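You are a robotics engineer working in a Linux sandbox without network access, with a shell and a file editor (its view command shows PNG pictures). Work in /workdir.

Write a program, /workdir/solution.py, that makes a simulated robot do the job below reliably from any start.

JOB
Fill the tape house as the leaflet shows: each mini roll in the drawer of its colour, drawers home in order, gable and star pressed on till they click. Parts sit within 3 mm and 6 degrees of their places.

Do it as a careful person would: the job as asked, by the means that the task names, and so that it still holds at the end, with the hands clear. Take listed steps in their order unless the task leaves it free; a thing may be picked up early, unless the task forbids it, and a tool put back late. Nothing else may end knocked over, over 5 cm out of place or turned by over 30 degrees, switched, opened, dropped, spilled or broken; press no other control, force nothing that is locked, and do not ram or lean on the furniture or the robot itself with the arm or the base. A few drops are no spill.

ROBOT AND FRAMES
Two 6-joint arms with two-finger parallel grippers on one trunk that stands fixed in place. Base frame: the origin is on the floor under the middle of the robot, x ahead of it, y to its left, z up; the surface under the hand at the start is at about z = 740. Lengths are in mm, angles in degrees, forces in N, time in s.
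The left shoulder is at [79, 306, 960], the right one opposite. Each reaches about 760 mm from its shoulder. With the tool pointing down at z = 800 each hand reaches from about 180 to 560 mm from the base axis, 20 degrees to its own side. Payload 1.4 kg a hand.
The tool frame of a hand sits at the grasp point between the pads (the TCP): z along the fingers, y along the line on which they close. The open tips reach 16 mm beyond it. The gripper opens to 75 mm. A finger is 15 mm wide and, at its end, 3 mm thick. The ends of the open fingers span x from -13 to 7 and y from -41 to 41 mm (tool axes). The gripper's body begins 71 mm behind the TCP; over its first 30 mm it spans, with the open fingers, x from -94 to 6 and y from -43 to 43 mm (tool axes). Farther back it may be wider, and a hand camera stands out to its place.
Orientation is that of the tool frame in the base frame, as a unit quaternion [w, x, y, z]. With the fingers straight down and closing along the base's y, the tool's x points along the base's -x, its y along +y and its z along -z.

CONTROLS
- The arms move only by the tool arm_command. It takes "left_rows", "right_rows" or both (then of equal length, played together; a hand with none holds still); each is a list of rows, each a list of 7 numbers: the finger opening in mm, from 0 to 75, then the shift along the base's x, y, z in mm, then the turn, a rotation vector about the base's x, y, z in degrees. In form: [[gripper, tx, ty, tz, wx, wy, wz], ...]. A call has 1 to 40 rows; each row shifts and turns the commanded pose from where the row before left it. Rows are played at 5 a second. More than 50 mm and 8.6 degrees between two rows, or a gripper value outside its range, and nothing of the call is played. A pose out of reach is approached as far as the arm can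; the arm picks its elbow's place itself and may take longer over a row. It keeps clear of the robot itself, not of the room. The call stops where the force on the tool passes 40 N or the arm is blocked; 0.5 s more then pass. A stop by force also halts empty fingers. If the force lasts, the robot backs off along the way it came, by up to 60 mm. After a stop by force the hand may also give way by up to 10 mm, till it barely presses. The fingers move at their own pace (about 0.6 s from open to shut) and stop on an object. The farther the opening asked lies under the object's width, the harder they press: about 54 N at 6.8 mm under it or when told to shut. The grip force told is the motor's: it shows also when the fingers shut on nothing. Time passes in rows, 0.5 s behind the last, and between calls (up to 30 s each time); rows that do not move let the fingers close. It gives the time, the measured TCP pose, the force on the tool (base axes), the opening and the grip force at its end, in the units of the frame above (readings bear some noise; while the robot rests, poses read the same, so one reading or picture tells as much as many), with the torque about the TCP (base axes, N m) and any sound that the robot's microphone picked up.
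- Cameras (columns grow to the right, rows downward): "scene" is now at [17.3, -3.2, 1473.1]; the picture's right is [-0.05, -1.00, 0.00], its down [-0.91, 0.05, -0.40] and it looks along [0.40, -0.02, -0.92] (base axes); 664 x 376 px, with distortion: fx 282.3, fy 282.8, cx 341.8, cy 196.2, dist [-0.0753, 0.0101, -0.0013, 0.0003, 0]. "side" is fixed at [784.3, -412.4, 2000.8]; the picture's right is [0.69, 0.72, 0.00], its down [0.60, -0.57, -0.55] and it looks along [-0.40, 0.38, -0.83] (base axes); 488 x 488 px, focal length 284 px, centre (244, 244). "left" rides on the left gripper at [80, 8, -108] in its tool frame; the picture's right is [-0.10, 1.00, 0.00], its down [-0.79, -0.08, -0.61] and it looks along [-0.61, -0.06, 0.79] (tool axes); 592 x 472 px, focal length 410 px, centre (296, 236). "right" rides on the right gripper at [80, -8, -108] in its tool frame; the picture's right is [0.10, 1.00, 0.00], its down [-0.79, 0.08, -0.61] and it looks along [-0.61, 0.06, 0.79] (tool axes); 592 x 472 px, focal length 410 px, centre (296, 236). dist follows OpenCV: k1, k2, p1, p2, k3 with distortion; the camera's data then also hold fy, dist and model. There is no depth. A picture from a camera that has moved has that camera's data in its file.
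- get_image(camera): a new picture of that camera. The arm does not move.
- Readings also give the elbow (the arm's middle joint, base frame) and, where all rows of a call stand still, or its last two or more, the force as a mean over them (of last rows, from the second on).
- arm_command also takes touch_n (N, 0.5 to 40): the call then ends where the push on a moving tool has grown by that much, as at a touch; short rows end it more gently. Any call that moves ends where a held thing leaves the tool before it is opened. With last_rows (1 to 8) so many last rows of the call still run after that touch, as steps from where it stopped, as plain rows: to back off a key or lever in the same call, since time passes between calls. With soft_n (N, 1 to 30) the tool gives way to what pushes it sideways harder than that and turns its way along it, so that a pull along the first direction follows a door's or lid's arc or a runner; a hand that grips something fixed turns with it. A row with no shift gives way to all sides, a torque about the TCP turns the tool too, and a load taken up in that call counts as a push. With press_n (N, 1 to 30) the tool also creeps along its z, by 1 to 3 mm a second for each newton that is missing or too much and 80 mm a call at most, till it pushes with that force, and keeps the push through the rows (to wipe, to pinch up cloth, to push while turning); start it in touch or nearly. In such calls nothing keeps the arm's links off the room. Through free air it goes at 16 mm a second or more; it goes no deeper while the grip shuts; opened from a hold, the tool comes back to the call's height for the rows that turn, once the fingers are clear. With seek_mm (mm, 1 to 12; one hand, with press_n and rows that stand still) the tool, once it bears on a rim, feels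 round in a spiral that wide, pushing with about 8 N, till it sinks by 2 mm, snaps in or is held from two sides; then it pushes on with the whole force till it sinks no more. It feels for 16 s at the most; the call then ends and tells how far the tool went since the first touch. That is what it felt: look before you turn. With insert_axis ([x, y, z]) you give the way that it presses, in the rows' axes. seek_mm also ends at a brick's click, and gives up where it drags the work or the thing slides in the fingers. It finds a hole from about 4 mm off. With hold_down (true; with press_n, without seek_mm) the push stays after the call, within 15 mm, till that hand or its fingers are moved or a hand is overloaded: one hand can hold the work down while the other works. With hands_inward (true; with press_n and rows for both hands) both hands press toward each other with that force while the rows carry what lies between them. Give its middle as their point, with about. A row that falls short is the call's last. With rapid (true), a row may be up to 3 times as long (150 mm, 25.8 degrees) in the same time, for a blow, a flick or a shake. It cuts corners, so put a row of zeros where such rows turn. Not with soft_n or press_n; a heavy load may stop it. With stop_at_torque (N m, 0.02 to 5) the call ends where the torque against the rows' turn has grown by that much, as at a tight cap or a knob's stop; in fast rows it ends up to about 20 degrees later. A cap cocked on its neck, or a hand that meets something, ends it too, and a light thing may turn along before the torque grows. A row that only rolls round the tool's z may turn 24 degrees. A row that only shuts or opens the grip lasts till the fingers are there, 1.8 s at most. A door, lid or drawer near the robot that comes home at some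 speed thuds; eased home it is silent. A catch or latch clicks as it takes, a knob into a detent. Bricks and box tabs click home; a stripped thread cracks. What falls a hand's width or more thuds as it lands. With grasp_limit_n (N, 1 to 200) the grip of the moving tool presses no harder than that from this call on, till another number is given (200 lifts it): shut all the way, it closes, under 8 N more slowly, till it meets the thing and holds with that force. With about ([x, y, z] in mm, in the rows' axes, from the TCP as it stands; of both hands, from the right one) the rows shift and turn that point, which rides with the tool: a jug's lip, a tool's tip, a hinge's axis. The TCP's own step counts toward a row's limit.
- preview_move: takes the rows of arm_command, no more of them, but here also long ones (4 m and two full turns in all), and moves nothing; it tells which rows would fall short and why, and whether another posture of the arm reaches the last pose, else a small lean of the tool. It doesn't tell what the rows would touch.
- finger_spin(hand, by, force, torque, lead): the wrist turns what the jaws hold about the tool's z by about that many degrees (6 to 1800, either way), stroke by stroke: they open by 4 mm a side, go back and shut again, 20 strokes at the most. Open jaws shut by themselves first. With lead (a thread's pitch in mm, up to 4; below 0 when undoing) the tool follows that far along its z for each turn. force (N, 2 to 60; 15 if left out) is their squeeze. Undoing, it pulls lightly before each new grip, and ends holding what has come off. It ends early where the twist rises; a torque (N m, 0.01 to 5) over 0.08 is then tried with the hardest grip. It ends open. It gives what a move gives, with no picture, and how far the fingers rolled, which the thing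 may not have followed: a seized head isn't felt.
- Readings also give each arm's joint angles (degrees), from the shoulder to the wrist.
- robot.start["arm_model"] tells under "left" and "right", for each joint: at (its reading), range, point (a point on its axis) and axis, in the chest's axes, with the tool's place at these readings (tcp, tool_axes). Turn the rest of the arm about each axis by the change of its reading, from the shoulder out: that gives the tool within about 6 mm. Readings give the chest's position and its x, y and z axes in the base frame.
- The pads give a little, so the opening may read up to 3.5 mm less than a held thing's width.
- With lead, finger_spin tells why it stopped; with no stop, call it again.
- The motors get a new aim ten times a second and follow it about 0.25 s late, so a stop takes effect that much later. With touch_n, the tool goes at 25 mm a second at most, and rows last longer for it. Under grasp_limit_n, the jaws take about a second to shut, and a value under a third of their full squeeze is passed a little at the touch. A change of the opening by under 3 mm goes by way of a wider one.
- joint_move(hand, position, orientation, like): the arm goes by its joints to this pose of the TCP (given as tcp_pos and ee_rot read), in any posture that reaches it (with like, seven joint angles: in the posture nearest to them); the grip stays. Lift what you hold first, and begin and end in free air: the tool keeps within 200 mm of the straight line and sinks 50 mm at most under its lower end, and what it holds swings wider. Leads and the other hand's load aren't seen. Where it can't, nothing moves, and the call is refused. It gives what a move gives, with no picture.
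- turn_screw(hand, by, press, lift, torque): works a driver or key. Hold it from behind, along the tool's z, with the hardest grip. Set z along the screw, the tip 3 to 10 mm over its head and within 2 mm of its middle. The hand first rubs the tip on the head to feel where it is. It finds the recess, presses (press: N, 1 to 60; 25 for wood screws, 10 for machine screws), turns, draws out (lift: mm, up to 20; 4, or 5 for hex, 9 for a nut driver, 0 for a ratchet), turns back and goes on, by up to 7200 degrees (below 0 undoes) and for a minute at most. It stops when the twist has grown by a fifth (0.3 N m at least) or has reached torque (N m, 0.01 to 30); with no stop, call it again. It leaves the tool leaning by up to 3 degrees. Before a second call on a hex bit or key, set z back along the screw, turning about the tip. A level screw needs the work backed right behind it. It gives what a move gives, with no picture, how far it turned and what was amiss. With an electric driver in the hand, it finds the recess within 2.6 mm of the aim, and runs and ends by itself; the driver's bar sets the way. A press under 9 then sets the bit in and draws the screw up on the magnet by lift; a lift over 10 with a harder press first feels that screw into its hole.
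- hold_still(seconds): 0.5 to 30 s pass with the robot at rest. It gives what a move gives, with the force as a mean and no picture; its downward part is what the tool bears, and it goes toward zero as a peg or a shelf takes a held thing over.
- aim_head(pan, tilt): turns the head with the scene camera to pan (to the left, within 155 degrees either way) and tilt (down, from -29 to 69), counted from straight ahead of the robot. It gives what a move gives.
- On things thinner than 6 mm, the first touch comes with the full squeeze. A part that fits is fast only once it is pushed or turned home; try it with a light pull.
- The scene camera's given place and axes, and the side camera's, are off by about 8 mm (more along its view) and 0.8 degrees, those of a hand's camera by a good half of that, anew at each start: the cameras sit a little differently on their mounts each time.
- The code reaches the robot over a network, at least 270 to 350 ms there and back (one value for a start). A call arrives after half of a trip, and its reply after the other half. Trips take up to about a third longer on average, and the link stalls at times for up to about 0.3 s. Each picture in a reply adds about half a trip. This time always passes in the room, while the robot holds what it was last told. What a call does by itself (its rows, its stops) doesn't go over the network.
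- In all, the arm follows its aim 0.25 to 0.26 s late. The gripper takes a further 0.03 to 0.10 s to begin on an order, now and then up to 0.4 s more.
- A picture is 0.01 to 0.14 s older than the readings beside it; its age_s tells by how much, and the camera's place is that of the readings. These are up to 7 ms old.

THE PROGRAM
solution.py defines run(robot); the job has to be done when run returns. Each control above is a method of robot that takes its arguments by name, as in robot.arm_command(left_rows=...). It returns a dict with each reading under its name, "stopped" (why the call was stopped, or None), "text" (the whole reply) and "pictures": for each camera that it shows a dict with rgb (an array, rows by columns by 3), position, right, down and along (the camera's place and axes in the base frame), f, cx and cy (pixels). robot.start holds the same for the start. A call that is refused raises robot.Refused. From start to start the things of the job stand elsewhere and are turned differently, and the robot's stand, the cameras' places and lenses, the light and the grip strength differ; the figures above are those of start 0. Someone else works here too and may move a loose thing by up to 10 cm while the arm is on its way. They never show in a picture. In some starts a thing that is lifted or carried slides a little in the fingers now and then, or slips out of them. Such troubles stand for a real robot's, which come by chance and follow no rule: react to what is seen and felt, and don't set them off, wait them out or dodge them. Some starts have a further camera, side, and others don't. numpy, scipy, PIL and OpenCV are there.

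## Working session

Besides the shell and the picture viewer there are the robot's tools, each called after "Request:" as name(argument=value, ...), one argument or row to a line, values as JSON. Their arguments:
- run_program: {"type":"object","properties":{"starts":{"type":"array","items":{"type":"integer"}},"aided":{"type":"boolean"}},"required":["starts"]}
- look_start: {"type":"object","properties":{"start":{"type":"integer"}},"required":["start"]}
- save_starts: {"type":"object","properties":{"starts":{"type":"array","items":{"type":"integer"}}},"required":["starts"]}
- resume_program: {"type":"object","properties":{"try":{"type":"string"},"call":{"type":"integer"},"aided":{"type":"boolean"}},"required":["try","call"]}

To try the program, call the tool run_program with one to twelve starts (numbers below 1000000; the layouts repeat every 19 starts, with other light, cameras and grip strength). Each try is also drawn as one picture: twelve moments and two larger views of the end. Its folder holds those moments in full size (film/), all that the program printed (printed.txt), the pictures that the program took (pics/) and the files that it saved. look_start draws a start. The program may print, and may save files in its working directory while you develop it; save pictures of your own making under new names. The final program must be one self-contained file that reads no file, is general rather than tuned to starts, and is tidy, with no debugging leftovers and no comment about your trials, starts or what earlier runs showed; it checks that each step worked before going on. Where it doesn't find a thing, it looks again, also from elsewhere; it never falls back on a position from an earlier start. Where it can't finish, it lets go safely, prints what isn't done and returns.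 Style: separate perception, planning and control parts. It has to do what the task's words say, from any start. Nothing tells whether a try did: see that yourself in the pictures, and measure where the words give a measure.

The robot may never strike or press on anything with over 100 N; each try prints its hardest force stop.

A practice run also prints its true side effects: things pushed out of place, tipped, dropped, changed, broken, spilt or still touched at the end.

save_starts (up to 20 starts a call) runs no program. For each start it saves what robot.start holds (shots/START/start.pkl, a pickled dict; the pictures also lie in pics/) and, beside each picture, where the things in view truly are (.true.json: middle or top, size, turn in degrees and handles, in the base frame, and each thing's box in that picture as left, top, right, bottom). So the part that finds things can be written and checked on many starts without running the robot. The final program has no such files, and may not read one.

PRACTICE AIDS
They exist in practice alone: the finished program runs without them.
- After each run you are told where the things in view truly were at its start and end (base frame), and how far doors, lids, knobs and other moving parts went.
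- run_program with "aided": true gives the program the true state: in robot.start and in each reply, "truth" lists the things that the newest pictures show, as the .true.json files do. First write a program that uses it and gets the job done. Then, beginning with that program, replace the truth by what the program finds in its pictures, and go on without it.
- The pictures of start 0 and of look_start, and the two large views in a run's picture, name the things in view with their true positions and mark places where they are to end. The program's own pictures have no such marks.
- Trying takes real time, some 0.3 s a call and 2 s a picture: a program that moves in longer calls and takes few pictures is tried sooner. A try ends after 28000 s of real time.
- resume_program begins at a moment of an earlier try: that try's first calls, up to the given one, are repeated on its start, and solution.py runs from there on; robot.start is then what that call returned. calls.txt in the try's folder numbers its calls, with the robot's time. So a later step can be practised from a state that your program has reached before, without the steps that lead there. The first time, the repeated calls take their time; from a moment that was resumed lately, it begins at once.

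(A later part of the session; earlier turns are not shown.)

```bash
cd /workdir/dev/src; cat 00_head* 10_geometry* 20_shapes*
```

```text
"""Fill the tape house: rolls into drawers, drawers home in order, then the gable and the star."""

import functools
import itertools
import math
from typing import NamedTuple

import cv2
import numpy as np
from scipy.spatial import ConvexHull
from scipy.spatial.transform import Rotation

cv2.setNumThreads(1)
# =============================================================================
# Geometry. Poses are 4 x 4 matrices (or stacks of them), in mm and degrees.
# =============================================================================

def pose(position=(0, 0, 0), rotation=None):
    matrix = np.eye(4)
    matrix[:3, 3] = position
    if rotation is not None:
        matrix[:3, :3] = rotation
    return matrix


def identities(shape):
    matrix = np.zeros((*shape, 4, 4))
    matrix[...] = np.eye(4)
    return matrix


def shift(x=0.0, y=0.0, z=0.0):
    matrix = identities(np.broadcast(x, y, z).shape)
    matrix[..., 0, 3], matrix[..., 1, 3], matrix[..., 2, 3] = x, y, z
    return matrix


def turn(axis, angle):
    """A turn about the axis "x", "y" or "z"."""
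    i, j = {"x": (1, 2), "y": (2, 0), "z": (0, 1)}[axis]
    angle = np.radians(angle)
    matrix = identities(angle.shape)
    matrix[..., i, i] = matrix[..., j, j] = np.cos(angle)
    matrix[..., j, i] = np.sin(angle)
    matrix[..., i, j] = -matrix[..., j, i]
    return matrix


def upright(x, y, z, yaw):
    return shift(x, y, z) @ turn("z", yaw)


def yaw_of(matrix):
    return np.degrees(np.arctan2(matrix[..., 1, 0] - matrix[..., 0, 1], matrix[..., 0, 0] + matrix[..., 1, 1]))


def lean_of(matrix):
    return np.degrees(np.arccos(matrix[..., 2, 2].clip(-1, 1)))


def levelled(matrix):
    return upright(*matrix[:3, 3], yaw_of(matrix))


def wrap(angle, period=360.0):
    return (angle + period / 2) % period - period / 2


def inverse(matrix):
    result = identities(matrix.shape[:-2])
    result[..., :3, :3] = matrix[..., :3, :3].swapaxes(-1, -2)
    result[..., :3, 3:] = -result[..., :3, :3] @ matrix[..., :3, 3:]
    return result


def carry(matrix, points):
    """Points moved by a pose, or by each pose of a stack."""
    moved = np.asarray(points, float) @ matrix[..., :3, :3].swapaxes(-1, -2)
    return moved + (matrix[:3, 3] if matrix.ndim == 2 else matrix[..., None, :3, 3])


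def from_step(step):
    """The pose of a shift (three numbers) and a rotation vector (three more)."""
    return pose(step[:3], cv2.Rodrigues(np.radians(np.asarray(step[3:], float)))[0])


def turn_vector(rotation):
    return Rotation.from_matrix(rotation).as_rotvec(degrees=True)


def to_step(matrix):
    return np.r_[matrix[:3, 3], turn_vector(matrix[:3, :3])]


def step_map(matrix):
    """Restates small steps made in the frame of a pose as steps in the frame around it."""
    rotation = matrix[:3, :3]
    result = np.zeros((6, 6))
    result[:3, :3] = result[3:, 3:] = rotation
    result[:3, 3:] = np.radians(np.cross(matrix[:3, 3], rotation.T).T)
    return result


def between(start, end, count):
    """Poses on the straight way from start to end, both included."""
    shares = np.linspace(0, 1, count + 1)[:, None]
    poses = identities([count + 1])
    swing = turn_vector(end[:3, :3] @ start[:3, :3].T)
    poses[:, :3, :3] = Rotation.from_rotvec(shares * swing, degrees=True).as_matrix() @ start[:3, :3]
    poses[:, :3, 3] = start[:3, 3] + shares * (end[:3, 3] - start[:3, 3])
    return poses


def gap(a, b):
    """Level distance between the origins of poses."""
    return np.linalg.norm(a[..., :2, 3] - b[..., :2, 3], axis=-1)


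def grid(*axes):
    """One flat array for each axis; together they run through all combinations."""
    return [values.ravel() for values in np.meshgrid(*axes, indexing="ij")]


def box(x, y, z):
    return np.array(grid(x, y, z), float).T


def prism(outline, axis, ends):
    """The corners of a convex outline drawn out along an axis (0, 1 or 2)."""
    return np.vstack([np.insert(np.array(outline, float), axis, end, axis=1) for end in ends])


def circle(radius, count, centre=(0, 0)):
    angles = np.arange(count) * 2 * np.pi / count
    return np.c_[np.cos(angles), np.sin(angles)] * radius + centre


def stroke(start, end, spacing):
    """Evenly spaced points on a straight line, with its direction."""
    start, span = np.array(start, float), np.subtract(end, start)
    length = np.linalg.norm(span)
    count = max(1, round(length / spacing))
    return start + np.outer((np.arange(count) + 0.5) / count, span), np.tile(span / length, (count, 1))


def outline_strokes(outline, axis, level, spacing):
    corners = prism(outline, axis, [level])
    return [stroke(a, b, spacing) for a, b in zip(corners, np.roll(corners, 1, axis=0))]


def ring_stroke(radius, centre, axis, level, count):
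    return (prism(circle(radius, count, centre), axis, [level]),
            prism(circle(1, count)[:, ::-1] * (-1, 1), axis, [0]))


def oblong(first, second):
    """The outline of a rectangle, given its extent along two axes."""
    return [(first[0], second[0]), (first[1], second[0]), (first[1], second[1]), (first[0], second[1])]


class Solids:
    """A union of convex solids, each given by its corners."""

    def __init__(self, corners):
        self.corners = corners
        self.hulls = [ConvexHull(c) for c in corners]
        self.faces = [h.equations[np.unique(h.equations.round(3) + 0.0, axis=0, return_index=True)[1]]
                      for h in self.hulls]
        most = max(len(f) for f in self.faces)
        self.planes = np.array([np.vstack([f] + [f[:1]] * (most - len(f))) for f in self.faces])
        every = np.vstack(corners)
        self.bounds = np.array([every.min(axis=0), every.max(axis=0)])
        self.centre = self.bounds.mean(axis=0)
        self.radius = np.linalg.norm(every - self.centre, axis=1).max()

    def heights(self, points):
        flat = self.planes.reshape(-1, 4)
        return (flat[:, :3] @ points.T + flat[:, 3:]).reshape(*self.planes.shape[:2], len(points))

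    def distance(self, points):
        """A lower bound of each point's distance; below zero inside."""
        return self.heights(points).max(axis=1).min(axis=0)

    def hides(self, points, eye, skin=0.15):
        """Whether the line of sight from each point to the eye passes through a solid."""
        start = self.heights(points) + skin
        slope = self.heights(eye[None]) + skin - start
        slope[np.abs(slope) < 1e-9] = 1e-9
        crossing = -start / slope
        enter = np.where(slope < 0, crossing, 0.0).max(axis=1).clip(0.0)
        leave = np.where(slope > 0, crossing, 1.0).min(axis=1).clip(None, 1.0)
        return (enter < leave).any(axis=0)

    def creases(self, spacing):
        """Points on the true edges of the union, with the edges' directions."""
        points, directions = [], []
        around = circle(0.25, 24) @ turn("z", 4.0)[:2, :2]
        for corners, faces in zip(self.corners, self.faces):
            on = np.abs(corners @ faces[:, :3].T + faces[:, 3]) < 0.01
            for i, j in itertools.combinations(range(len(corners)), 2):
                shared = faces[on[i] & on[j], :3]
                if len(shared) != 2 or shared[0] @ shared[1] > 0.9:
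                    continue
                spots, along = stroke(corners[i], corners[j], spacing)
                ring = around @ np.array([shared[0], np.cross(along[0], shared[0])])
                filled = self.distance((spots[:, None] + ring).reshape(-1, 3)) < 0
                filled = filled.reshape(len(spots), -1).mean(axis=1)
                keep = (np.abs(filled - 0.5) > 0.06) & (filled < 0.94)
                points.append(spots[keep])
                directions.append(along[keep])
        points, directions = np.vstack(points), np.vstack(directions)
        single = np.unique(points.round(1), axis=0, return_index=True)[1]
        return points[single], directions[single]

    def surface(self, spacing):
        """All corners, and points spread over the faces about that far apart."""
        points = []
        for corners, hull in zip(self.corners, self.hulls):
            for a, b, c in corners[hull.simplices]:
                steps = int(2 * np.linalg.norm([a - b, b - c, c - a], axis=1).max() / spacing) + 2
                u, v = grid(np.linspace(0, 1, steps), np.linspace(0, 1, steps))
                inside = u + v < 1.001
                points.append(a + np.outer(u[inside], b - a) + np.outer(v[inside], c - a))
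        points = np.vstack(points)
        points = points[self.distance(points) > -0.1]
        single = np.unique((points / spacing).round(), axis=0, return_index=True)[1]
        return np.vstack([points[single], *self.corners])


class Shape:
    """A rigid thing: solids that hide, lines that show, its bulk, and spots that bear its colour."""

    def __init__(self, solids, spacing=None, rounded=(), lines=(), bulk=None, paint=None):
        self.solids = Solids([*solids, *rounded])
        lines = [*lines, *([Solids(solids).creases(spacing)] if spacing else [])]
        self.points, self.directions = (np.vstack(part) for part in zip(*lines))
        self.bulk = Solids(bulk) if bulk else self.solids
        self.skin = self.bulk.surface(max(7.0, self.bulk.radius / 9))
        self.paint = paint
# =============================================================================
# The kit and the hand. A part's x runs from its front to its back; z = 0 is its foot.
# =============================================================================

TABLE = 740.0
TABLE_AREA = np.array([(180.0, -800.0), (900.0, 800.0)])
RIM_WIDTH = 12.0
MAX_OPENING = 75.0

# The leaflet's order: the upper row from left to right, then the lower row.
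COLOURS = ("red", "white", "green", "yellow", "blue", "orange", "purple", "pink")
# Their full tints, as log(red / green) and log(green / blue).
TINTS = np.array([(0.95, 0.10), (0.06, 0.08), (-0.44, 0.58), (0.24, 1.03),
                  (-0.27, -0.49), (0.6, 0.74), (0.34, -0.54), (0.55, -0.12)])
CUBBY_PITCH = 53.65
CUBBIES = {colour: shift(24.3, CUBBY_PITCH * (1.5 - k % 4), 53.65 if k < 4 else 22.1)
           for k, colour in enumerate(COLOURS)}
ROLL_SEAT = shift(z=4.5)
GABLE_SEAT = shift(28.0, 0.0, 93.3)
STAR_SEAT = shift(z=70.0)
GABLE_IN_HOLDER = shift(z=16.0)
STAR_IN_BLOCK = shift(z=18.0)


def roll_shape():
    rings = ((17.5, 15.0, 32), (17.5, 0.7, 32), (13.2, 15.0, 16), (10.85, 15.0, 24))
    return Shape([], rounded=[prism(circle(17.5, 16), 2, (0, 15))],
                 lines=[ring_stroke(radius, (0, 0), 2, level, count) for radius, level, count in rings],
                 paint=prism(circle(17.5, 16), 2, (2.5, 7.5, 12.5)))


def drawer_shape():
    outer, inner, height = (-24, 24), (-21, 21), (0, 26)
    walls = [box((-24, -21), outer, height), box((21, 24), outer, height), box(inner, (-24, -21), height),
             box(inner, (21, 24), height), box(inner, inner, (0, 4.5))]
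    knob = [prism(circle(5.4, 12, (0, 13)), 0, (-35.8, -29.3)), prism(circle(3.5, 6, (0, 13)), 0, (-29.3, -24))]
    across = (-15, -8, 8, 15)
    return Shape(walls, 4.3, knob, [ring_stroke(5.5, (0, 13), 0, x, 12) for x in (-35.8, -29.3)],
                 bulk=[box(outer, outer, height), box((-36, -24), (-5.5, 5.5), (7.5, 18.5))],
                 paint=np.vstack([box(across, (-24, -21, 21, 24), (17, 22)), box((-24, -21, 21, 24), across, (17, 22)),
                                  box(across, across, [4.5])]))


def house_shape():
    sides = [-109.3, *(CUBBY_PITCH * k + edge for k in (-1.5, -0.5, 0.5, 1.5) for edge in (-24.8, 24.8)), 109.3]
    base, top = box((-1, 84.3), (-114.5, 114.5), (0, 22.1)), box((0, 56), (-114.7, 114.7), (81.3, 93.3))
    walls = [box((0, 48.4), sides[k:k + 2], (22.1, 81.3)) for k in range(0, 10, 2)]
    back, shelf = box((48.4, 52.4), (-109.3, 109.3), (22.1, 81.3)), box((0, 48.4), sides[1::7], (49.6, 53.65))
    holes = [ring_stroke(4.1, (28, y), 2, 93.3, 12) for y in (-60, 60)]
    band = outline_strokes(oblong((-108.9, 108.9), (2.8, 18.4)), 0, -1.0, 6.3)
    return Shape([base, top, back, shelf, *walls], 6.3, lines=holes + band,
                 bulk=[base, top, box((0, 52.4), (-109.3, 109.3), (22, 82))])


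def gable_shape():
    board = prism([(-112.5, 0), (112.5, 0), (112.5, 6), (11, 70), (-11, 70), (-112.5, 6)], 0, (-8, 8))
    marks = [*outline_strokes([(-99, 3.7), (99, 3.7), (0, 66.7)], 0, -8.0, 6.3),
             *outline_strokes(oblong((-2.65, 2.65), (-5.25, 5.25)), 2, 70.0, 2.1),
             ring_stroke(16.0, (0, 29.6), 0, -8.0, 20)]
    return Shape([board], 6.3, lines=marks)


def star_shape():
    angles = np.radians(36 * np.arange(10))
    outline = np.c_[np.sin(angles), np.cos(angles)] * np.tile([[24.0], [11.4]], (5, 1)) + (0, 33)
    rays = [prism([outline[k - 1], outline[k], outline[k + 1], (0, 33)], 0, (-6, 6)) for k in range(0, 10, 2)]
    return Shape([*rays, box((-6, 6), (-6.5, 6.5), (0, 33))], 2.7, paint=box((-6, 6), (-6, 0, 6), (28, 33, 38)))


def leaflet_shape():
    sheet = [(0, -210, 0), (0, 210, 0), (148.5, 210, 257), (148.5, -210, 257)]
    return Shape([np.array([*sheet, (150, -210, 0), (150, 210, 0)], float)],
                 lines=[stroke(sheet[k - 1], sheet[k], 7.0) for k in (0, 1, 2)])


def finger_shape(side):
    """One finger, with its pad in the plane y = 0."""
    profile = ((16, -4.5, 1.5), (3, -17, 3.85), (-11, -27, 6.35), (-50, -55, 22.5), (-62, -64, 23))
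    sections = [box((back, 7), (0, side * thickness), [z]) for z, back, thickness in profile]
    outer = [(7, side * thickness, z) for z, _, thickness in profile]
    lines = [stroke(outer[0], outer[2], 1.5), stroke(outer[2], outer[3], 2.0),
             stroke((7, 0.4 * side, 16), (7, 1.1 * side, 16), 0.15)]
    return Shape([np.vstack(sections[:3]), np.vstack(sections[2:])], lines=lines)


def joined(*parts):
    """Shapes, each with its shift, as one shape."""
    return Shape([carry(place, corners) for shape, place in parts for corners in shape.solids.corners],
                 lines=[(carry(place, shape.points), shape.directions) for shape, place in parts])


ROLL, DRAWER, HOUSE, GABLE, STAR = roll_shape(), drawer_shape(), house_shape(), gable_shape(), star_shape()
HOLDER = Shape([box((-30, 30), (-125, 125), (0, 16))], 6.3)
BLOCK = Shape([box((-25, 25), (-30, 30), (0, 18))], 3.1)
FULL_HOLDER = joined((HOLDER, np.eye(4)), (GABLE, GABLE_IN_HOLDER))
FULL_BLOCK = joined((BLOCK, np.eye(4)), (STAR, STAR_IN_BLOCK))
STANDS = {FULL_HOLDER: (HOLDER, GABLE, GABLE_IN_HOLDER), FULL_BLOCK: (BLOCK, STAR, STAR_IN_BLOCK)}
LEAFLET = leaflet_shape()
SMALL = (ROLL, DRAWER)
FINGERS = {side: finger_shape(side) for side in (1, -1)}
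PALM = Shape([box((-70, 8), (-58, 58), (-100, -58))], 20.0)


def hand_parts(tool, opening):
    """The shapes of a gripper, each with its pose."""
    return [(PALM, tool), *((FINGERS[side], tool @ shift(y=side * opening / 2)) for side in FINGERS)]
```

```bash
cd /workdir/dev/src; cat 30_kinematics* 40_vision*
```

```text
# =============================================================================
# Kinematics: the arm as drawn, and as it truly stands
# =============================================================================

JOINT_LOW = np.array([-148.0, -88.0, 17.0, -88.0, 2.0, -118.0])
JOINT_HIGH = np.array([173.0, 118.0, 175.0, 88.0, 178.0, 118.0])
UPPER_ARM, FOREARM, WRIST_LINK = 264.0, np.array([-60.0, 245.0]), 74.0
FLANGE_TO_TOOL = shift(44.0, 0.0, 166.3)
LINK_MASSES = ((1.47, (0, 0, 130)), (0.98, (-50, 0, 125)), (0.47, (-35, 0, 55)), (0.4, (0, 0, 10)),
               (0.55, (0, 0, 75)))
FINGERS_DOWN = turn("y", 180.0)


def pointing(yaw, tilt, roll=0.0):
    """The tool pointing down, tilted toward the direction yaw and rolled about its own z."""
    return turn("z", yaw) @ turn("y", np.negative(tilt)) @ turn("z", roll) @ FINGERS_DOWN


class Chain:
    """One arm's links. Side is +1 for the left arm and -1 for the right, its mirror image."""

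    def __init__(self, side, chest):
        self.side = side
        self.shoulder = np.add(chest, (60.0, 300.0 * side, 0.0))
        mirror = np.diag([1.0, side, 1.0, 1.0])
        self.mount = mirror @ from_step([79.7, 7.8, -107.9, -28.44, -31.38, 91.77]) @ np.diag([side, 1.0, 1.0, 1.0])

    def frames(self, joints):
        """The frames of the six joints and of the tool."""
        q = np.moveaxis(joints, -1, 0)
        links = (pose(self.shoulder) @ turn("z", -self.side * q[0]),
                 shift(20.0) @ turn("y", q[1]),
                 shift(z=UPPER_ARM) @ turn("y", q[2]),
                 shift(FOREARM[0], 0.0, FOREARM[1]) @ turn("y", q[3]),
                 shift(z=WRIST_LINK) @ turn("x", self.side * (90 - q[4])),
                 turn("z", -self.side * q[5]),
                 FLANGE_TO_TOOL)
        return list(itertools.accumulate(links, np.matmul))

    def tool(self, joints):
        return self.frames(joints)[-1]

    def axes(self, frames):
        """The directions about which the joints' angles grow."""
        signs = (-self.side, 1, 1, 1, -self.side, -self.side)
        return [sign * frame[..., :3, k] for frame, sign, k in zip(frames, signs, (2, 1, 1, 1, 0, 2))]

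    def twists(self, frames):
        """The step about the origin that a degree of each joint gives, as six columns."""
        axes = np.array(self.axes(frames))
        return np.c_[np.radians(np.cross([frame[:3, 3] for frame in frames[:6]], axes)), axes].T

    def loads(self, joints):
        """The torque (N m) that the arm's own weight puts on each joint."""
        frames = self.frames(joints)
        axes = self.axes(frames)
        loads, moment, mass = np.zeros(np.shape(joints)), 0.0, 0.0
        for k in range(5, 0, -1):
            link_mass, centre = LINK_MASSES[k - 1]
            mass += link_mass
            moment = moment + link_mass * (frames[k] @ (*centre, 1.0))[..., :3]
            lever = moment - mass * frames[k][..., :3, 3]
            loads[..., k] = 9.81e-3 * (lever[..., 0] * axes[k][..., 1] - lever[..., 1] * axes[k][..., 0])
        return loads

    def solve(self, tool):
        """The joint angles for tool poses; not a number where the arm is too short."""
        wrist = (tool @ inverse(FLANGE_TO_TOOL))[..., :3, 3] - self.shoulder
        azimuth = np.degrees(np.arctan2(wrist[..., 1], wrist[..., 0]))
        hand = turn("z", -azimuth) @ tool @ FINGERS_DOWN
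        pitch = np.arctan2(hand[..., 0, 2], hand[..., 2, 2])
        sway = np.degrees(np.arcsin(-hand[..., 1, 2].clip(-1, 1)))
        roll = np.degrees(np.arctan2(hand[..., 1, 0], hand[..., 1, 1]))
        out = np.hypot(wrist[..., 0], wrist[..., 1]) - 20.0 + WRIST_LINK * np.sin(pitch)
        up = wrist[..., 2] + WRIST_LINK * np.cos(pitch)
        forearm = np.linalg.norm(FOREARM)
        cosine = (out ** 2 + up ** 2 - UPPER_ARM ** 2 - forearm ** 2) / (2 * UPPER_ARM * forearm)
        bend = np.arccos(np.where(np.abs(cosine) <= 1, cosine, np.nan))
        lift = np.arctan2(out, up) - np.arctan2(forearm * np.sin(bend), UPPER_ARM + forearm * np.cos(bend))
        elbow = bend - np.arctan2(*FOREARM)
        return np.stack([-self.side * azimuth, np.degrees(lift), np.degrees(elbow),
                         np.degrees(pitch - lift - elbow) + 180, 90 + self.side * sway, self.side * roll], axis=-1)

    def sharpen(self, joints, position):
        """Coarsely read joint angles, corrected by the finer reading of the tool's position."""
        frames = self.frames(joints)
        rates = (step_map(pose(-frames[-1][:3, 3])) @ self.twists(frames))[:3]
        miss = position - frames[-1][:3, 3]
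        return joints + rates.T @ np.linalg.solve(rates @ rates.T + 2.0 * np.eye(3), miss)


def slack(joints):
    """How many degrees are left to the nearest joint limit."""
    return np.nan_to_num(np.minimum(joints - JOINT_LOW, JOINT_HIGH - joints).min(axis=-1), nan=-90.0)


class ArmModel:
    """Where a hand truly is, given its motors' readings and the faults estimated so far."""

    OFFSETS, FLEX, BASE, MOUNT, WANDER = (slice(k, k + 6) for k in range(0, 30, 6))
    EXPECTED = np.r_[np.zeros(6), 0, 0.05, 0.2, 0.35, 0.8, 0, 0, 0, 0, 0, -0.8, 0, np.zeros(12)]
    WANDER_SPREAD = np.array([0.5, 0.5, 0.5, 0.08, 0.08, 0.08])
    SPREAD = np.r_[1.5, 1.5, 2, 3, 2, 2.5, 0.01, 0.05, 0.15, 0.4, 0.6, 0.01, 10, 10, 10, 0.4, 0.8, 0.1,
                   2.5, 2.5, 5, 0.5, 0.5, 0.5, WANDER_SPREAD]
    BACKLASH = np.array([0.14, 0.04, 0.02, 0.02, 0.06, 0.05])

    def __init__(self, name, chest, estimate):
        self.name = name
        self.chain = Chain(1 if name == "left" else -1, chest)
        self.estimate = estimate
        self.slot = estimate.add(self.EXPECTED, self.SPREAD)
        self.joints = None
        self.heading = np.zeros(6)
        self.travelled = 0.0
        self.opening = MAX_OPENING
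        self.known = None, None

    def read(self, joints, opening):
        if self.joints is not None:
            self.heading = (self.heading + (joints - self.joints) / self.BACKLASH).clip(-1, 1)
            self.travelled += np.linalg.norm(joints - self.joints)
        self.joints, self.opening = joints, max(0.0, opening)

    @property
    def faults(self):
        return self.estimate.mean[self.slot]

    @property
    def base(self):
        return pose(self.chain.shoulder) @ from_step(self.faults[self.BASE]) @ pose(-self.chain.shoulder)

    def bending(self, joints):
        return self.faults[self.OFFSETS] + self.faults[self.FLEX] * self.chain.loads(joints)

    def frames(self, joints, heading=0.0):
        base = self.base
        frames = [base @ f for f in self.chain.frames(joints + self.bending(joints) - self.BACKLASH * heading)]
        frames[-1] = frames[-1] @ from_step(self.faults[self.WANDER])
        return frames

    def solve(self, tool):
        """The readings at which the tool truly has these poses, backlash aside."""
        true = self.chain.solve(inverse(self.base) @ tool @ inverse(from_step(self.faults[self.WANDER])))
        return true - self.bending(true - self.bending(true))

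    @property
    def pose(self):
        state = self.joints.tobytes(), self.faults.tobytes()
        if state != self.known[0]:
            self.known = state, self.frames(self.joints, self.heading)[-1]
        return self.known[1]

    @property
    def mount(self):
        return self.chain.mount @ from_step(self.faults[self.MOUNT])

    @property
    def camera(self):
        return self.pose @ self.mount

    def rates(self):
        """The tool's step about the origin for a unit of each unknown."""
        frames = self.frames(self.joints, self.heading)
        twists = self.chain.twists(frames)
        block = np.hstack([twists, twists * self.chain.loads(self.joints), step_map(pose(self.chain.shoulder)),
                           np.zeros((6, 6)), step_map(frames[-1])])
        return self.estimate.columns(self.slot, block)

    def mount_rates(self):
        """The same for the camera, as far as it does not move with the tool."""
        return self.estimate.columns(self.slot[self.MOUNT], step_map(self.camera))

    def forget_wander(self):
        """What the model leaves unexplained fades as the arm moves on."""
        kept = 0.9 * math.exp(-self.travelled / 40)
        self.estimate.fade(self.slot[self.WANDER], kept, self.WANDER_SPREAD * math.sqrt(1 - kept ** 2))
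        self.travelled = 0.0
# =============================================================================
# Perception: edges in a hand camera's picture, matched with the shapes
# =============================================================================

def edge_grain(slope_x, slope_y):
    """How clearly edges run in which direction, as vectors at twice their normals' angle."""
    xx, yy, xy = (np.einsum("ijk,ijk->ij", a, b)
                  for a, b in ((slope_x, slope_x), (slope_y, slope_y), (slope_x, slope_y)))
    strength = xx + yy + CLEAR_EDGE ** 2
    return np.dstack([(xx - yy) / strength, 2 * xy / strength])


def blurred(image, width):
    return cv2.GaussianBlur(image, (0, 0), width)


def doubled(normals):
    return np.c_[normals[:, 0] ** 2 - normals[:, 1] ** 2, 2 * normals[:, 0] * normals[:, 1]]


def slopes(image):
    return cv2.Scharr(image, -1, 1, 0, scale=1 / 32), cv2.Scharr(image, -1, 0, 1, scale=1 / 32)


CLEAR_EDGE = 0.03
EDGE_NOISE = 1.2
TONE_MIX = np.array([[0.4, 0.45, 0.15], [1.0, -1.0, 0.0], [-0.5, -0.5, 1.0]], np.float32)


class Picture:
    """A hand camera's picture. Poses given to it are in the camera's frame."""

    def __init__(self, data):
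        self.rgb = np.ascontiguousarray(data["rgb"])
        self.focal = data["f"]
        self.centre = np.array([data["cx"], data["cy"]]) - 0.5
        self.size = np.array(self.rgb.shape[1::-1])
        self.tone = cv2.transform(cv2.log(blurred(self.rgb.astype(np.float32), 0.7) + 20), TONE_MIX)
        self.slopes = slopes(self.tone)

    def grains(self):
        """The edge grain, blurred much and little."""
        grain = edge_grain(*self.slopes)
        return blurred(grain, 2.0), blurred(grain, 0.6)

    def pixels(self, points):
        return points[..., :2] / np.maximum(points[..., 2:], 1.0) * self.focal + self.centre

    def at(self, image, pixels):
        return cv2.remap(image, pixels[None].astype(np.float32), None, cv2.INTER_LINEAR)[0]

    def sees(self, points, screens):
        """Which points lie in the picture, behind none of the screens (shapes with poses)."""
        pixels = self.pixels(points)
        seen = (points[:, 2] > 20) & (pixels > 3).all(axis=1) & (pixels < self.size - 4).all(axis=1)
        for shape, place in screens:
            centre = carry(place, shape.solids.centre)
            share = (points @ centre / (points ** 2).sum(axis=1)).clip(0, 1)
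            near = seen & (np.linalg.norm(points * share[:, None] - centre, axis=1) < shape.solids.radius)
            if near.any():
                back = inverse(place)
                seen[near] = ~shape.solids.hides(carry(back, points[near]), back[:3, 3])
        return seen

    def lines(self, points, directions):
        """For edge points: their pixels, their normals, and how much of their length shows."""
        pixels = self.pixels(points)
        along = self.pixels(points + 0.1 * directions) - pixels
        length = np.linalg.norm(along, axis=1) + 1e-9
        return pixels, np.c_[-along[:, 1], along[:, 0]] / length[:, None], 10 * length * points[:, 2] / self.focal

    def edge_offsets(self, pixels, normals, reach):
        """The way along each normal to the likeliest edge, and that edge's clarity from 0 to 1."""
        steps = np.linspace(-reach - 1, reach + 1, 4 * math.ceil(reach) + 5)
        spots = (pixels[:, None] + steps[:, None] * normals[:, None]).astype(np.float32)
        slope_x, slope_y = (cv2.remap(s, spots, None, cv2.INTER_CUBIC) for s in self.slopes)
        nx, ny = normals.T[:, :, None, None].astype(np.float32)
        across = np.sqrt(((slope_x * nx + slope_y * ny) ** 2).sum(axis=2))
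        along = np.sqrt(((slope_y * nx - slope_x * ny) ** 2).sum(axis=2))[:, 1:-1]
        middle = across[:, 1:-1]
        peak = (middle >= across[:, :-2]) & (middle > across[:, 2:]) & (middle > 1.5 * along)
        clarity = peak * middle ** 2 / (middle ** 2 + (0.7 * CLEAR_EDGE) ** 2)
        rows = np.arange(len(pixels))
        best = (clarity * np.exp(-0.5 * (steps[1:-1] / (0.6 * reach)) ** 2)).argmax(axis=1)
        before, top, after = (across[rows, best + k] for k in range(3))
        refinement = ((after - before) / np.maximum(2 * top - before - after, 1e-9)).clip(-1, 1)
        return steps[best + 1] + refinement * (steps[1] - steps[0]) / 2, clarity[rows, best]

    def contrast(self, channel, high, low, hidden):
        """For each row of point pairs, how plainly a channel is higher at the one than at the other."""
        values, clear = [], True
        for points in (high, low):
            pixels = self.pixels(points).astype(np.float32)
            values.append(cv2.remap(channel, pixels, None, cv2.INTER_LINEAR))
            clear &= (cv2.remap(1 - hidden, pixels, None, cv2.INTER_NEAREST) > 0) & (points[..., 2] > 50)
        return (clear * (((values[0] - values[1]) / 0.25).clip(0, 1) - 0.4)).sum(axis=1)

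    def silhouettes(self, screens, grow):
        mask = np.zeros(self.rgb.shape[:2], np.uint8)
        for shape, place in screens:
            for corners in shape.bulk.corners:
                points = carry(place, corners)
                if (points[:, 2] > 5).all():
                    cv2.fillConvexPoly(mask, cv2.convexHull(self.pixels(points).astype(np.int32)), 1)
        return cv2.dilate(mask, np.ones((2 * grow + 1,) * 2, np.uint8))


class Sighting:
    """A shape fitted to a picture's edges, starting from a guess with a 6 x 6 spread.

    Support is the share of its edges that were found; balance is the same for its worst direction.
    """

    def __init__(self, picture, shape, guess, spread, screens):
        self.picture, self.shape, self.screens = picture, shape, screens
        self.guess = self.pose = guess
        self.spread = spread + 1e-6 * np.eye(6)
        self.information, self.pull = np.zeros((6, 6)), np.zeros(6)
        self.weights = np.zeros(0)
        self.support = self.evidence = self.balance = 0.0
        self.distance = np.linalg.norm(carry(guess, shape.solids.centre))
        self.coarseness = max(1.0, 0.4 * picture.focal / self.distance)
        self.find_shown()
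        if len(self.shown) >= 16:
            self.search()
            self.refine()

    def project(self, chosen):
        points = carry(self.pose, self.shape.points[chosen])
        return points, *self.picture.lines(points, self.shape.directions[chosen] @ self.pose[:3, :3].T)

    def find_shown(self):
        """Notes which edge points show, and what share they are of those that face the camera."""
        points, _, _, length = self.project(slice(None))
        facing = (length > 0.25) & ~self.shape.solids.hides(self.shape.points, inverse(self.pose)[:3, 3])
        self.shown = np.flatnonzero(facing)[self.picture.sees(points[facing], self.screens)]
        self.share = len(self.shown) / max(1, facing.sum())

    def rates(self, chosen, points, normals):
        """Pixels along each normal for a unit step of the shape in its own frame."""
        slope = np.c_[normals, -(normals * points[:, :2]).sum(axis=1) / points[:, 2]]
        slope = slope * self.picture.focal / points[:, 2:] @ self.pose[:3, :3]
        return np.c_[slope, np.radians(np.cross(self.shape.points[chosen], slope))]

    def search(self):
        """Tries poses all over the spread, where that is wider than an edge's reach."""
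        chosen = self.shown[::max(1, len(self.shown) // 90)]
        points, pixels, normals, _ = self.project(chosen)
        root = np.linalg.cholesky(self.spread)
        moves = np.stack([self.rates(chosen, points, np.tile(axis, (len(chosen), 1))) @ root for axis in np.eye(2)], 1)
        width = np.sqrt((moves ** 2).sum(axis=(1, 2)).mean())
        if width < 1.2:
            return
        dice = np.random.default_rng(0)
        tries = np.vstack([np.zeros(6), 1.3 * dice.normal(size=(int(min(4000, 150 + 40 * width ** 2)), 6))])
        moves, pixels, wanted = (np.float32(a) for a in (moves.reshape(-1, 6).T, pixels, doubled(normals).ravel()))
        coarse, fine = self.picture.grains
        for grain, scatter in ((coarse, 0.5), (coarse, 0.3), (fine, 0.2), (fine, 0.1), (fine, 0.0)):
            spots = pixels + (np.float32(tries) @ moves).reshape(len(tries), -1, 2)
            fits = cv2.remap(grain, spots, None, cv2.INTER_LINEAR).reshape(len(tries), -1) @ wanted / len(chosen)
            best = tries[np.argsort(0.002 * (tries ** 2).sum(axis=1) - fits)[:12]]
            tries = np.vstack([best, np.repeat(best, 20, axis=0) + scatter * dice.normal(size=(240, 6))])
        self.pose = self.pose @ from_step(root @ best[0])

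    def refine(self):
        stiffness = np.linalg.inv(self.spread)
        coarseness = self.coarseness
        for reach in (3.5, 3.0, 2.5, 2.0, 2.0):
            if reach in (3.5, 2.5):
                self.find_shown()
                if len(self.shown) < 16:
                    self.support = self.evidence = 0.0
                    return
            points, pixels, normals, _ = self.project(self.shown)
            offsets, clarity = self.picture.edge_offsets(pixels, normals, reach * coarseness)
            self.weights = clarity / (1 + (offsets / (0.5 * reach * coarseness)) ** 2) ** 2
            rates = self.rates(self.shown, points, normals) / coarseness
            self.information = rates.T @ (rates * self.weights[:, None])
            self.pull = rates.T @ (self.weights * offsets / coarseness)
            strayed = to_step(inverse(self.guess) @ self.pose)
            step = np.linalg.solve(self.information + stiffness, self.pull - stiffness @ strayed)
            self.pose = self.pose @ from_step(step)
            self.pull -= self.information @ step
        self.support, self.evidence = self.weights.mean(), self.weights.sum()
        possible = rates[:, :2].T @ rates[:, :2] + 0.1 * np.eye(2)
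        self.balance = np.linalg.eigvals(np.linalg.solve(possible, self.information[:2, :2])).real.min()

    def measurement(self, guess):
        """As a linear measurement of the step from a guess: its rates, its value and its noise."""
        values, vectors = np.linalg.eigh(self.information)
        roots, vectors = np.sqrt(values[values > 1e-3]), vectors[:, values > 1e-3].T
        rates = roots[:, None] * vectors
        value = rates @ to_step(inverse(guess) @ self.pose) + vectors @ self.pull / roots
        floor = np.repeat([0.15, 10.0 / self.shape.solids.radius], 3)
        return rates, value, EDGE_NOISE ** 2 * np.eye(len(roots)) + rates * floor ** 2 @ rates.T

    def knob_votes(self):
        """How well a drawer's knob shows on each of its four sides, from the present front on."""
        votes = np.zeros(4)
        knob = DRAWER.points[:, 0] < -25
        for k, place in enumerate(self.pose @ turn("z", 90.0 * np.arange(4))):
            points = carry(place, DRAWER.points[knob])
            pixels, normals, length = self.picture.lines(points, DRAWER.directions[knob] @ place[:3, :3].T)
            shown = self.picture.sees(points, [*self.screens, (DRAWER, place)]) & (length > 0.25)
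            if shown.sum() > 3:
                offsets, clarity = self.picture.edge_offsets(pixels[shown], normals[shown], 2 * self.coarseness)
                votes[k] = (clarity / (1 + (offsets / self.coarseness) ** 2) ** 2 - 0.25).sum()
        return votes

    def colour(self):
        """The middling colour of the shape's painted spots, if enough of them show."""
        points = carry(self.pose, self.shape.paint)
        points = points[self.picture.sees(points, [*self.screens, (self.shape, self.pose)])]
        if len(points) < 5:
            return None
        return np.median(np.log(self.picture.at(self.picture.rgb, self.picture.pixels(points)) + 8.0), axis=0)


class Finder:
    """Finds where a shape may stand, by the level outline that it has at one height."""

    def __init__(self, shape, level, symmetry, cell, yaw_step, least_score, most):
        self.shape, self.level, self.symmetry, self.cell = shape, level, symmetry, cell
        self.least_score, self.most = least_score, most
        self.yaws = np.arange(0.0, symmetry, yaw_step) if symmetry else np.zeros(1)
        flat = (np.abs(shape.points[:, 2] - level) < 0.5) & (np.abs(shape.directions[:, 2]) < 0.1)
        self.middle = shift(*(shape.points[flat].min(axis=0) + shape.points[flat].max(axis=0))[:2] / 2)
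        self.points, self.directions = carry(inverse(self.middle), shape.points[flat]), shape.directions[flat]
        self.reach = math.ceil(np.linalg.norm(self.points[:, :2], axis=1).max() / cell)

    def plan_view(self, picture, camera, hidden):
        """The edge grain as seen from above at the outline's height, and that view's corner."""
        corner = camera[:2, 3] + 0.35 * SIGHT * camera[:2, 2] / np.linalg.norm(camera[:2, 2]) - 0.7 * SIGHT
        size = (round(1.4 * SIGHT / self.cell),) * 2
        plane = inverse(camera)[:3] @ [[self.cell, 0, corner[0]], [0, self.cell, corner[1]],
                                       [0, 0, TABLE + self.level], [0, 0, 1]]
        lens = np.array([[picture.focal, 0, picture.centre[0]], [0, picture.focal, picture.centre[1]], [0, 0, 1]])
        tone = blurred(picture.tone, 0.35 * self.cell)
        tone, clear = (cv2.warpPerspective(image, lens @ plane, size, flags=cv2.INTER_LINEAR | cv2.WARP_INVERSE_MAP)
                       for image in (tone, 1 - hidden))
        columns, rows = np.arange(size[0]), np.arange(size[1])[:, None]
        depth = plane[2, 0] * columns + plane[2, 1] * rows + plane[2, 2]
        clear = cv2.erode(clear, np.ones((5, 5), np.uint8)) * ((depth > 60) & (depth < SIGHT))
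        return blurred(edge_grain(*(slope * clear[..., None] for slope in slopes(tone))), 0.9), corner

    def candidates(self, picture, camera, hidden):
        """Likely poses on the table, the best first."""
        grain, corner = self.plan_view(picture, camera, hidden)
        grain = cv2.copyMakeBorder(grain, *[self.reach] * 4, cv2.BORDER_CONSTANT).transpose(2, 0, 1).copy()
        height, width = np.subtract(grain.shape[1:], 2 * self.reach)
        scores = []
        for yaw in self.yaws:
            spin = turn("z", yaw)
            cells = np.rint(carry(spin, self.points)[:, :2] / self.cell).astype(int) + self.reach
            stencil = np.zeros((2, 2 * self.reach + 1, 2 * self.reach + 1), np.float32)
            np.add.at(stencil.transpose(2, 1, 0), tuple(cells.T), -doubled(carry(spin, self.directions)) / len(cells))
            scores.append(sum(cv2.matchTemplate(g, s, cv2.TM_CCORR) for g, s in zip(grain, stencil)))
        best = np.max(scores, axis=0)
        rows, columns = np.nonzero((best == cv2.dilate(best, np.ones((9, 9)))) & (best > self.least_score))
        found = []
        for k in np.argsort(-best[rows, columns]):
            spot = corner + self.cell * np.array([columns[k], rows[k]])
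            if (spot > TABLE_AREA[0]).all() and (spot < TABLE_AREA[1]).all():
                yaw = self.yaws[np.argmax([score[rows[k], columns[k]] for score in scores])]
                found.append(upright(*spot, TABLE, yaw) @ inverse(self.middle))
        return found[:self.most]

    def twins(self, place):
        """The poses that share an outline with this one."""
        turns = np.arange(0.0, 360.0, self.symmetry or 360)
        return place @ self.middle @ turn("z", turns) @ inverse(self.middle)


class LeafletFinder(Finder):
    """The leaflet's lower edge tells its heading, and its bright sides tell its place along that edge."""

    def candidates(self, picture, camera, hidden):
        places = [twin for place in super().candidates(picture, camera, hidden) for twin in self.twins(place)
                  if abs(yaw_of(twin)) < 40 and twin[0, 3] > 550]
        if not places:
            return []
        places = np.concatenate([place @ shift(y=np.arange(-240.0, 240.0, 3.0)) for place in places])
        sides = self.shape.points[(self.shape.points[:, 2] > 0) & (self.shape.points[:, 2] < 200)]
        inner, outer = (carry(inverse(camera) @ places, sides * (1, scale, 1)) for scale in (0.98, 1.02))
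        scores = picture.contrast(picture.tone[..., 0], inner, outer, hidden)
        return [places[scores.argmax()]] if scores.max() > 4 else []


def find_rim(picture, camera, hidden, side):
    """The table's wooden rim on the left (+1) or right (-1): how plain it is, its y at x = 0, and its slope."""
    offsets, slants = (values[:, None] for values in grid(np.arange(380.0, 950.0, 3.0), np.arange(-0.16, 0.17, 0.02)))
    x = np.arange(200.0, 850.0, 16.0)
    line = np.stack(np.broadcast_arrays(x, side * offsets + slants * (x - 500), TABLE), axis=-1)
    table, rim = (carry(inverse(camera), line + (0, side * beside, 0)) for beside in (-7.0, 6.0))
    scores = picture.contrast(picture.tone[..., 2], table, rim, hidden)
    inner = np.flatnonzero(scores >= min(scores.max(), max(4.0, 0.7 * scores.max())))
    inner = inner[offsets[inner, 0] < offsets[inner, 0].min() + 20]
    best = inner[scores[inner].argmax()]
    return scores[best], side * offsets[best, 0] - 500 * slants[best, 0], slants[best, 0]


SIGHT = 600.0
FINDERS = {ROLL: Finder(ROLL, 15.0, 0, 2.0, 0, 0.4, 7), DRAWER: Finder(DRAWER, 26.0, 90, 2.0, 10.0, 0.3, 7),
           HOUSE: Finder(HOUSE, 93.3, 180, 4.0, 4.0, 0.12, 8),
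           FULL_HOLDER: Finder(FULL_HOLDER, 16.0, 180, 4.0, 4.0, 0.14, 3),
           FULL_BLOCK: Finder(FULL_BLOCK, 18.0, 180, 2.5, 10.0, 0.14, 4),
           HOLDER: Finder(HOLDER, 16.0, 180, 4.0, 4.0, 0.14, 3), BLOCK: Finder(BLOCK, 18.0, 180, 2.5, 10.0, 0.2, 4),
           LEAFLET: LeafletFinder(LEAFLET, 0.0, 180, 5.0, 3.0, 0.14, 4)}
```

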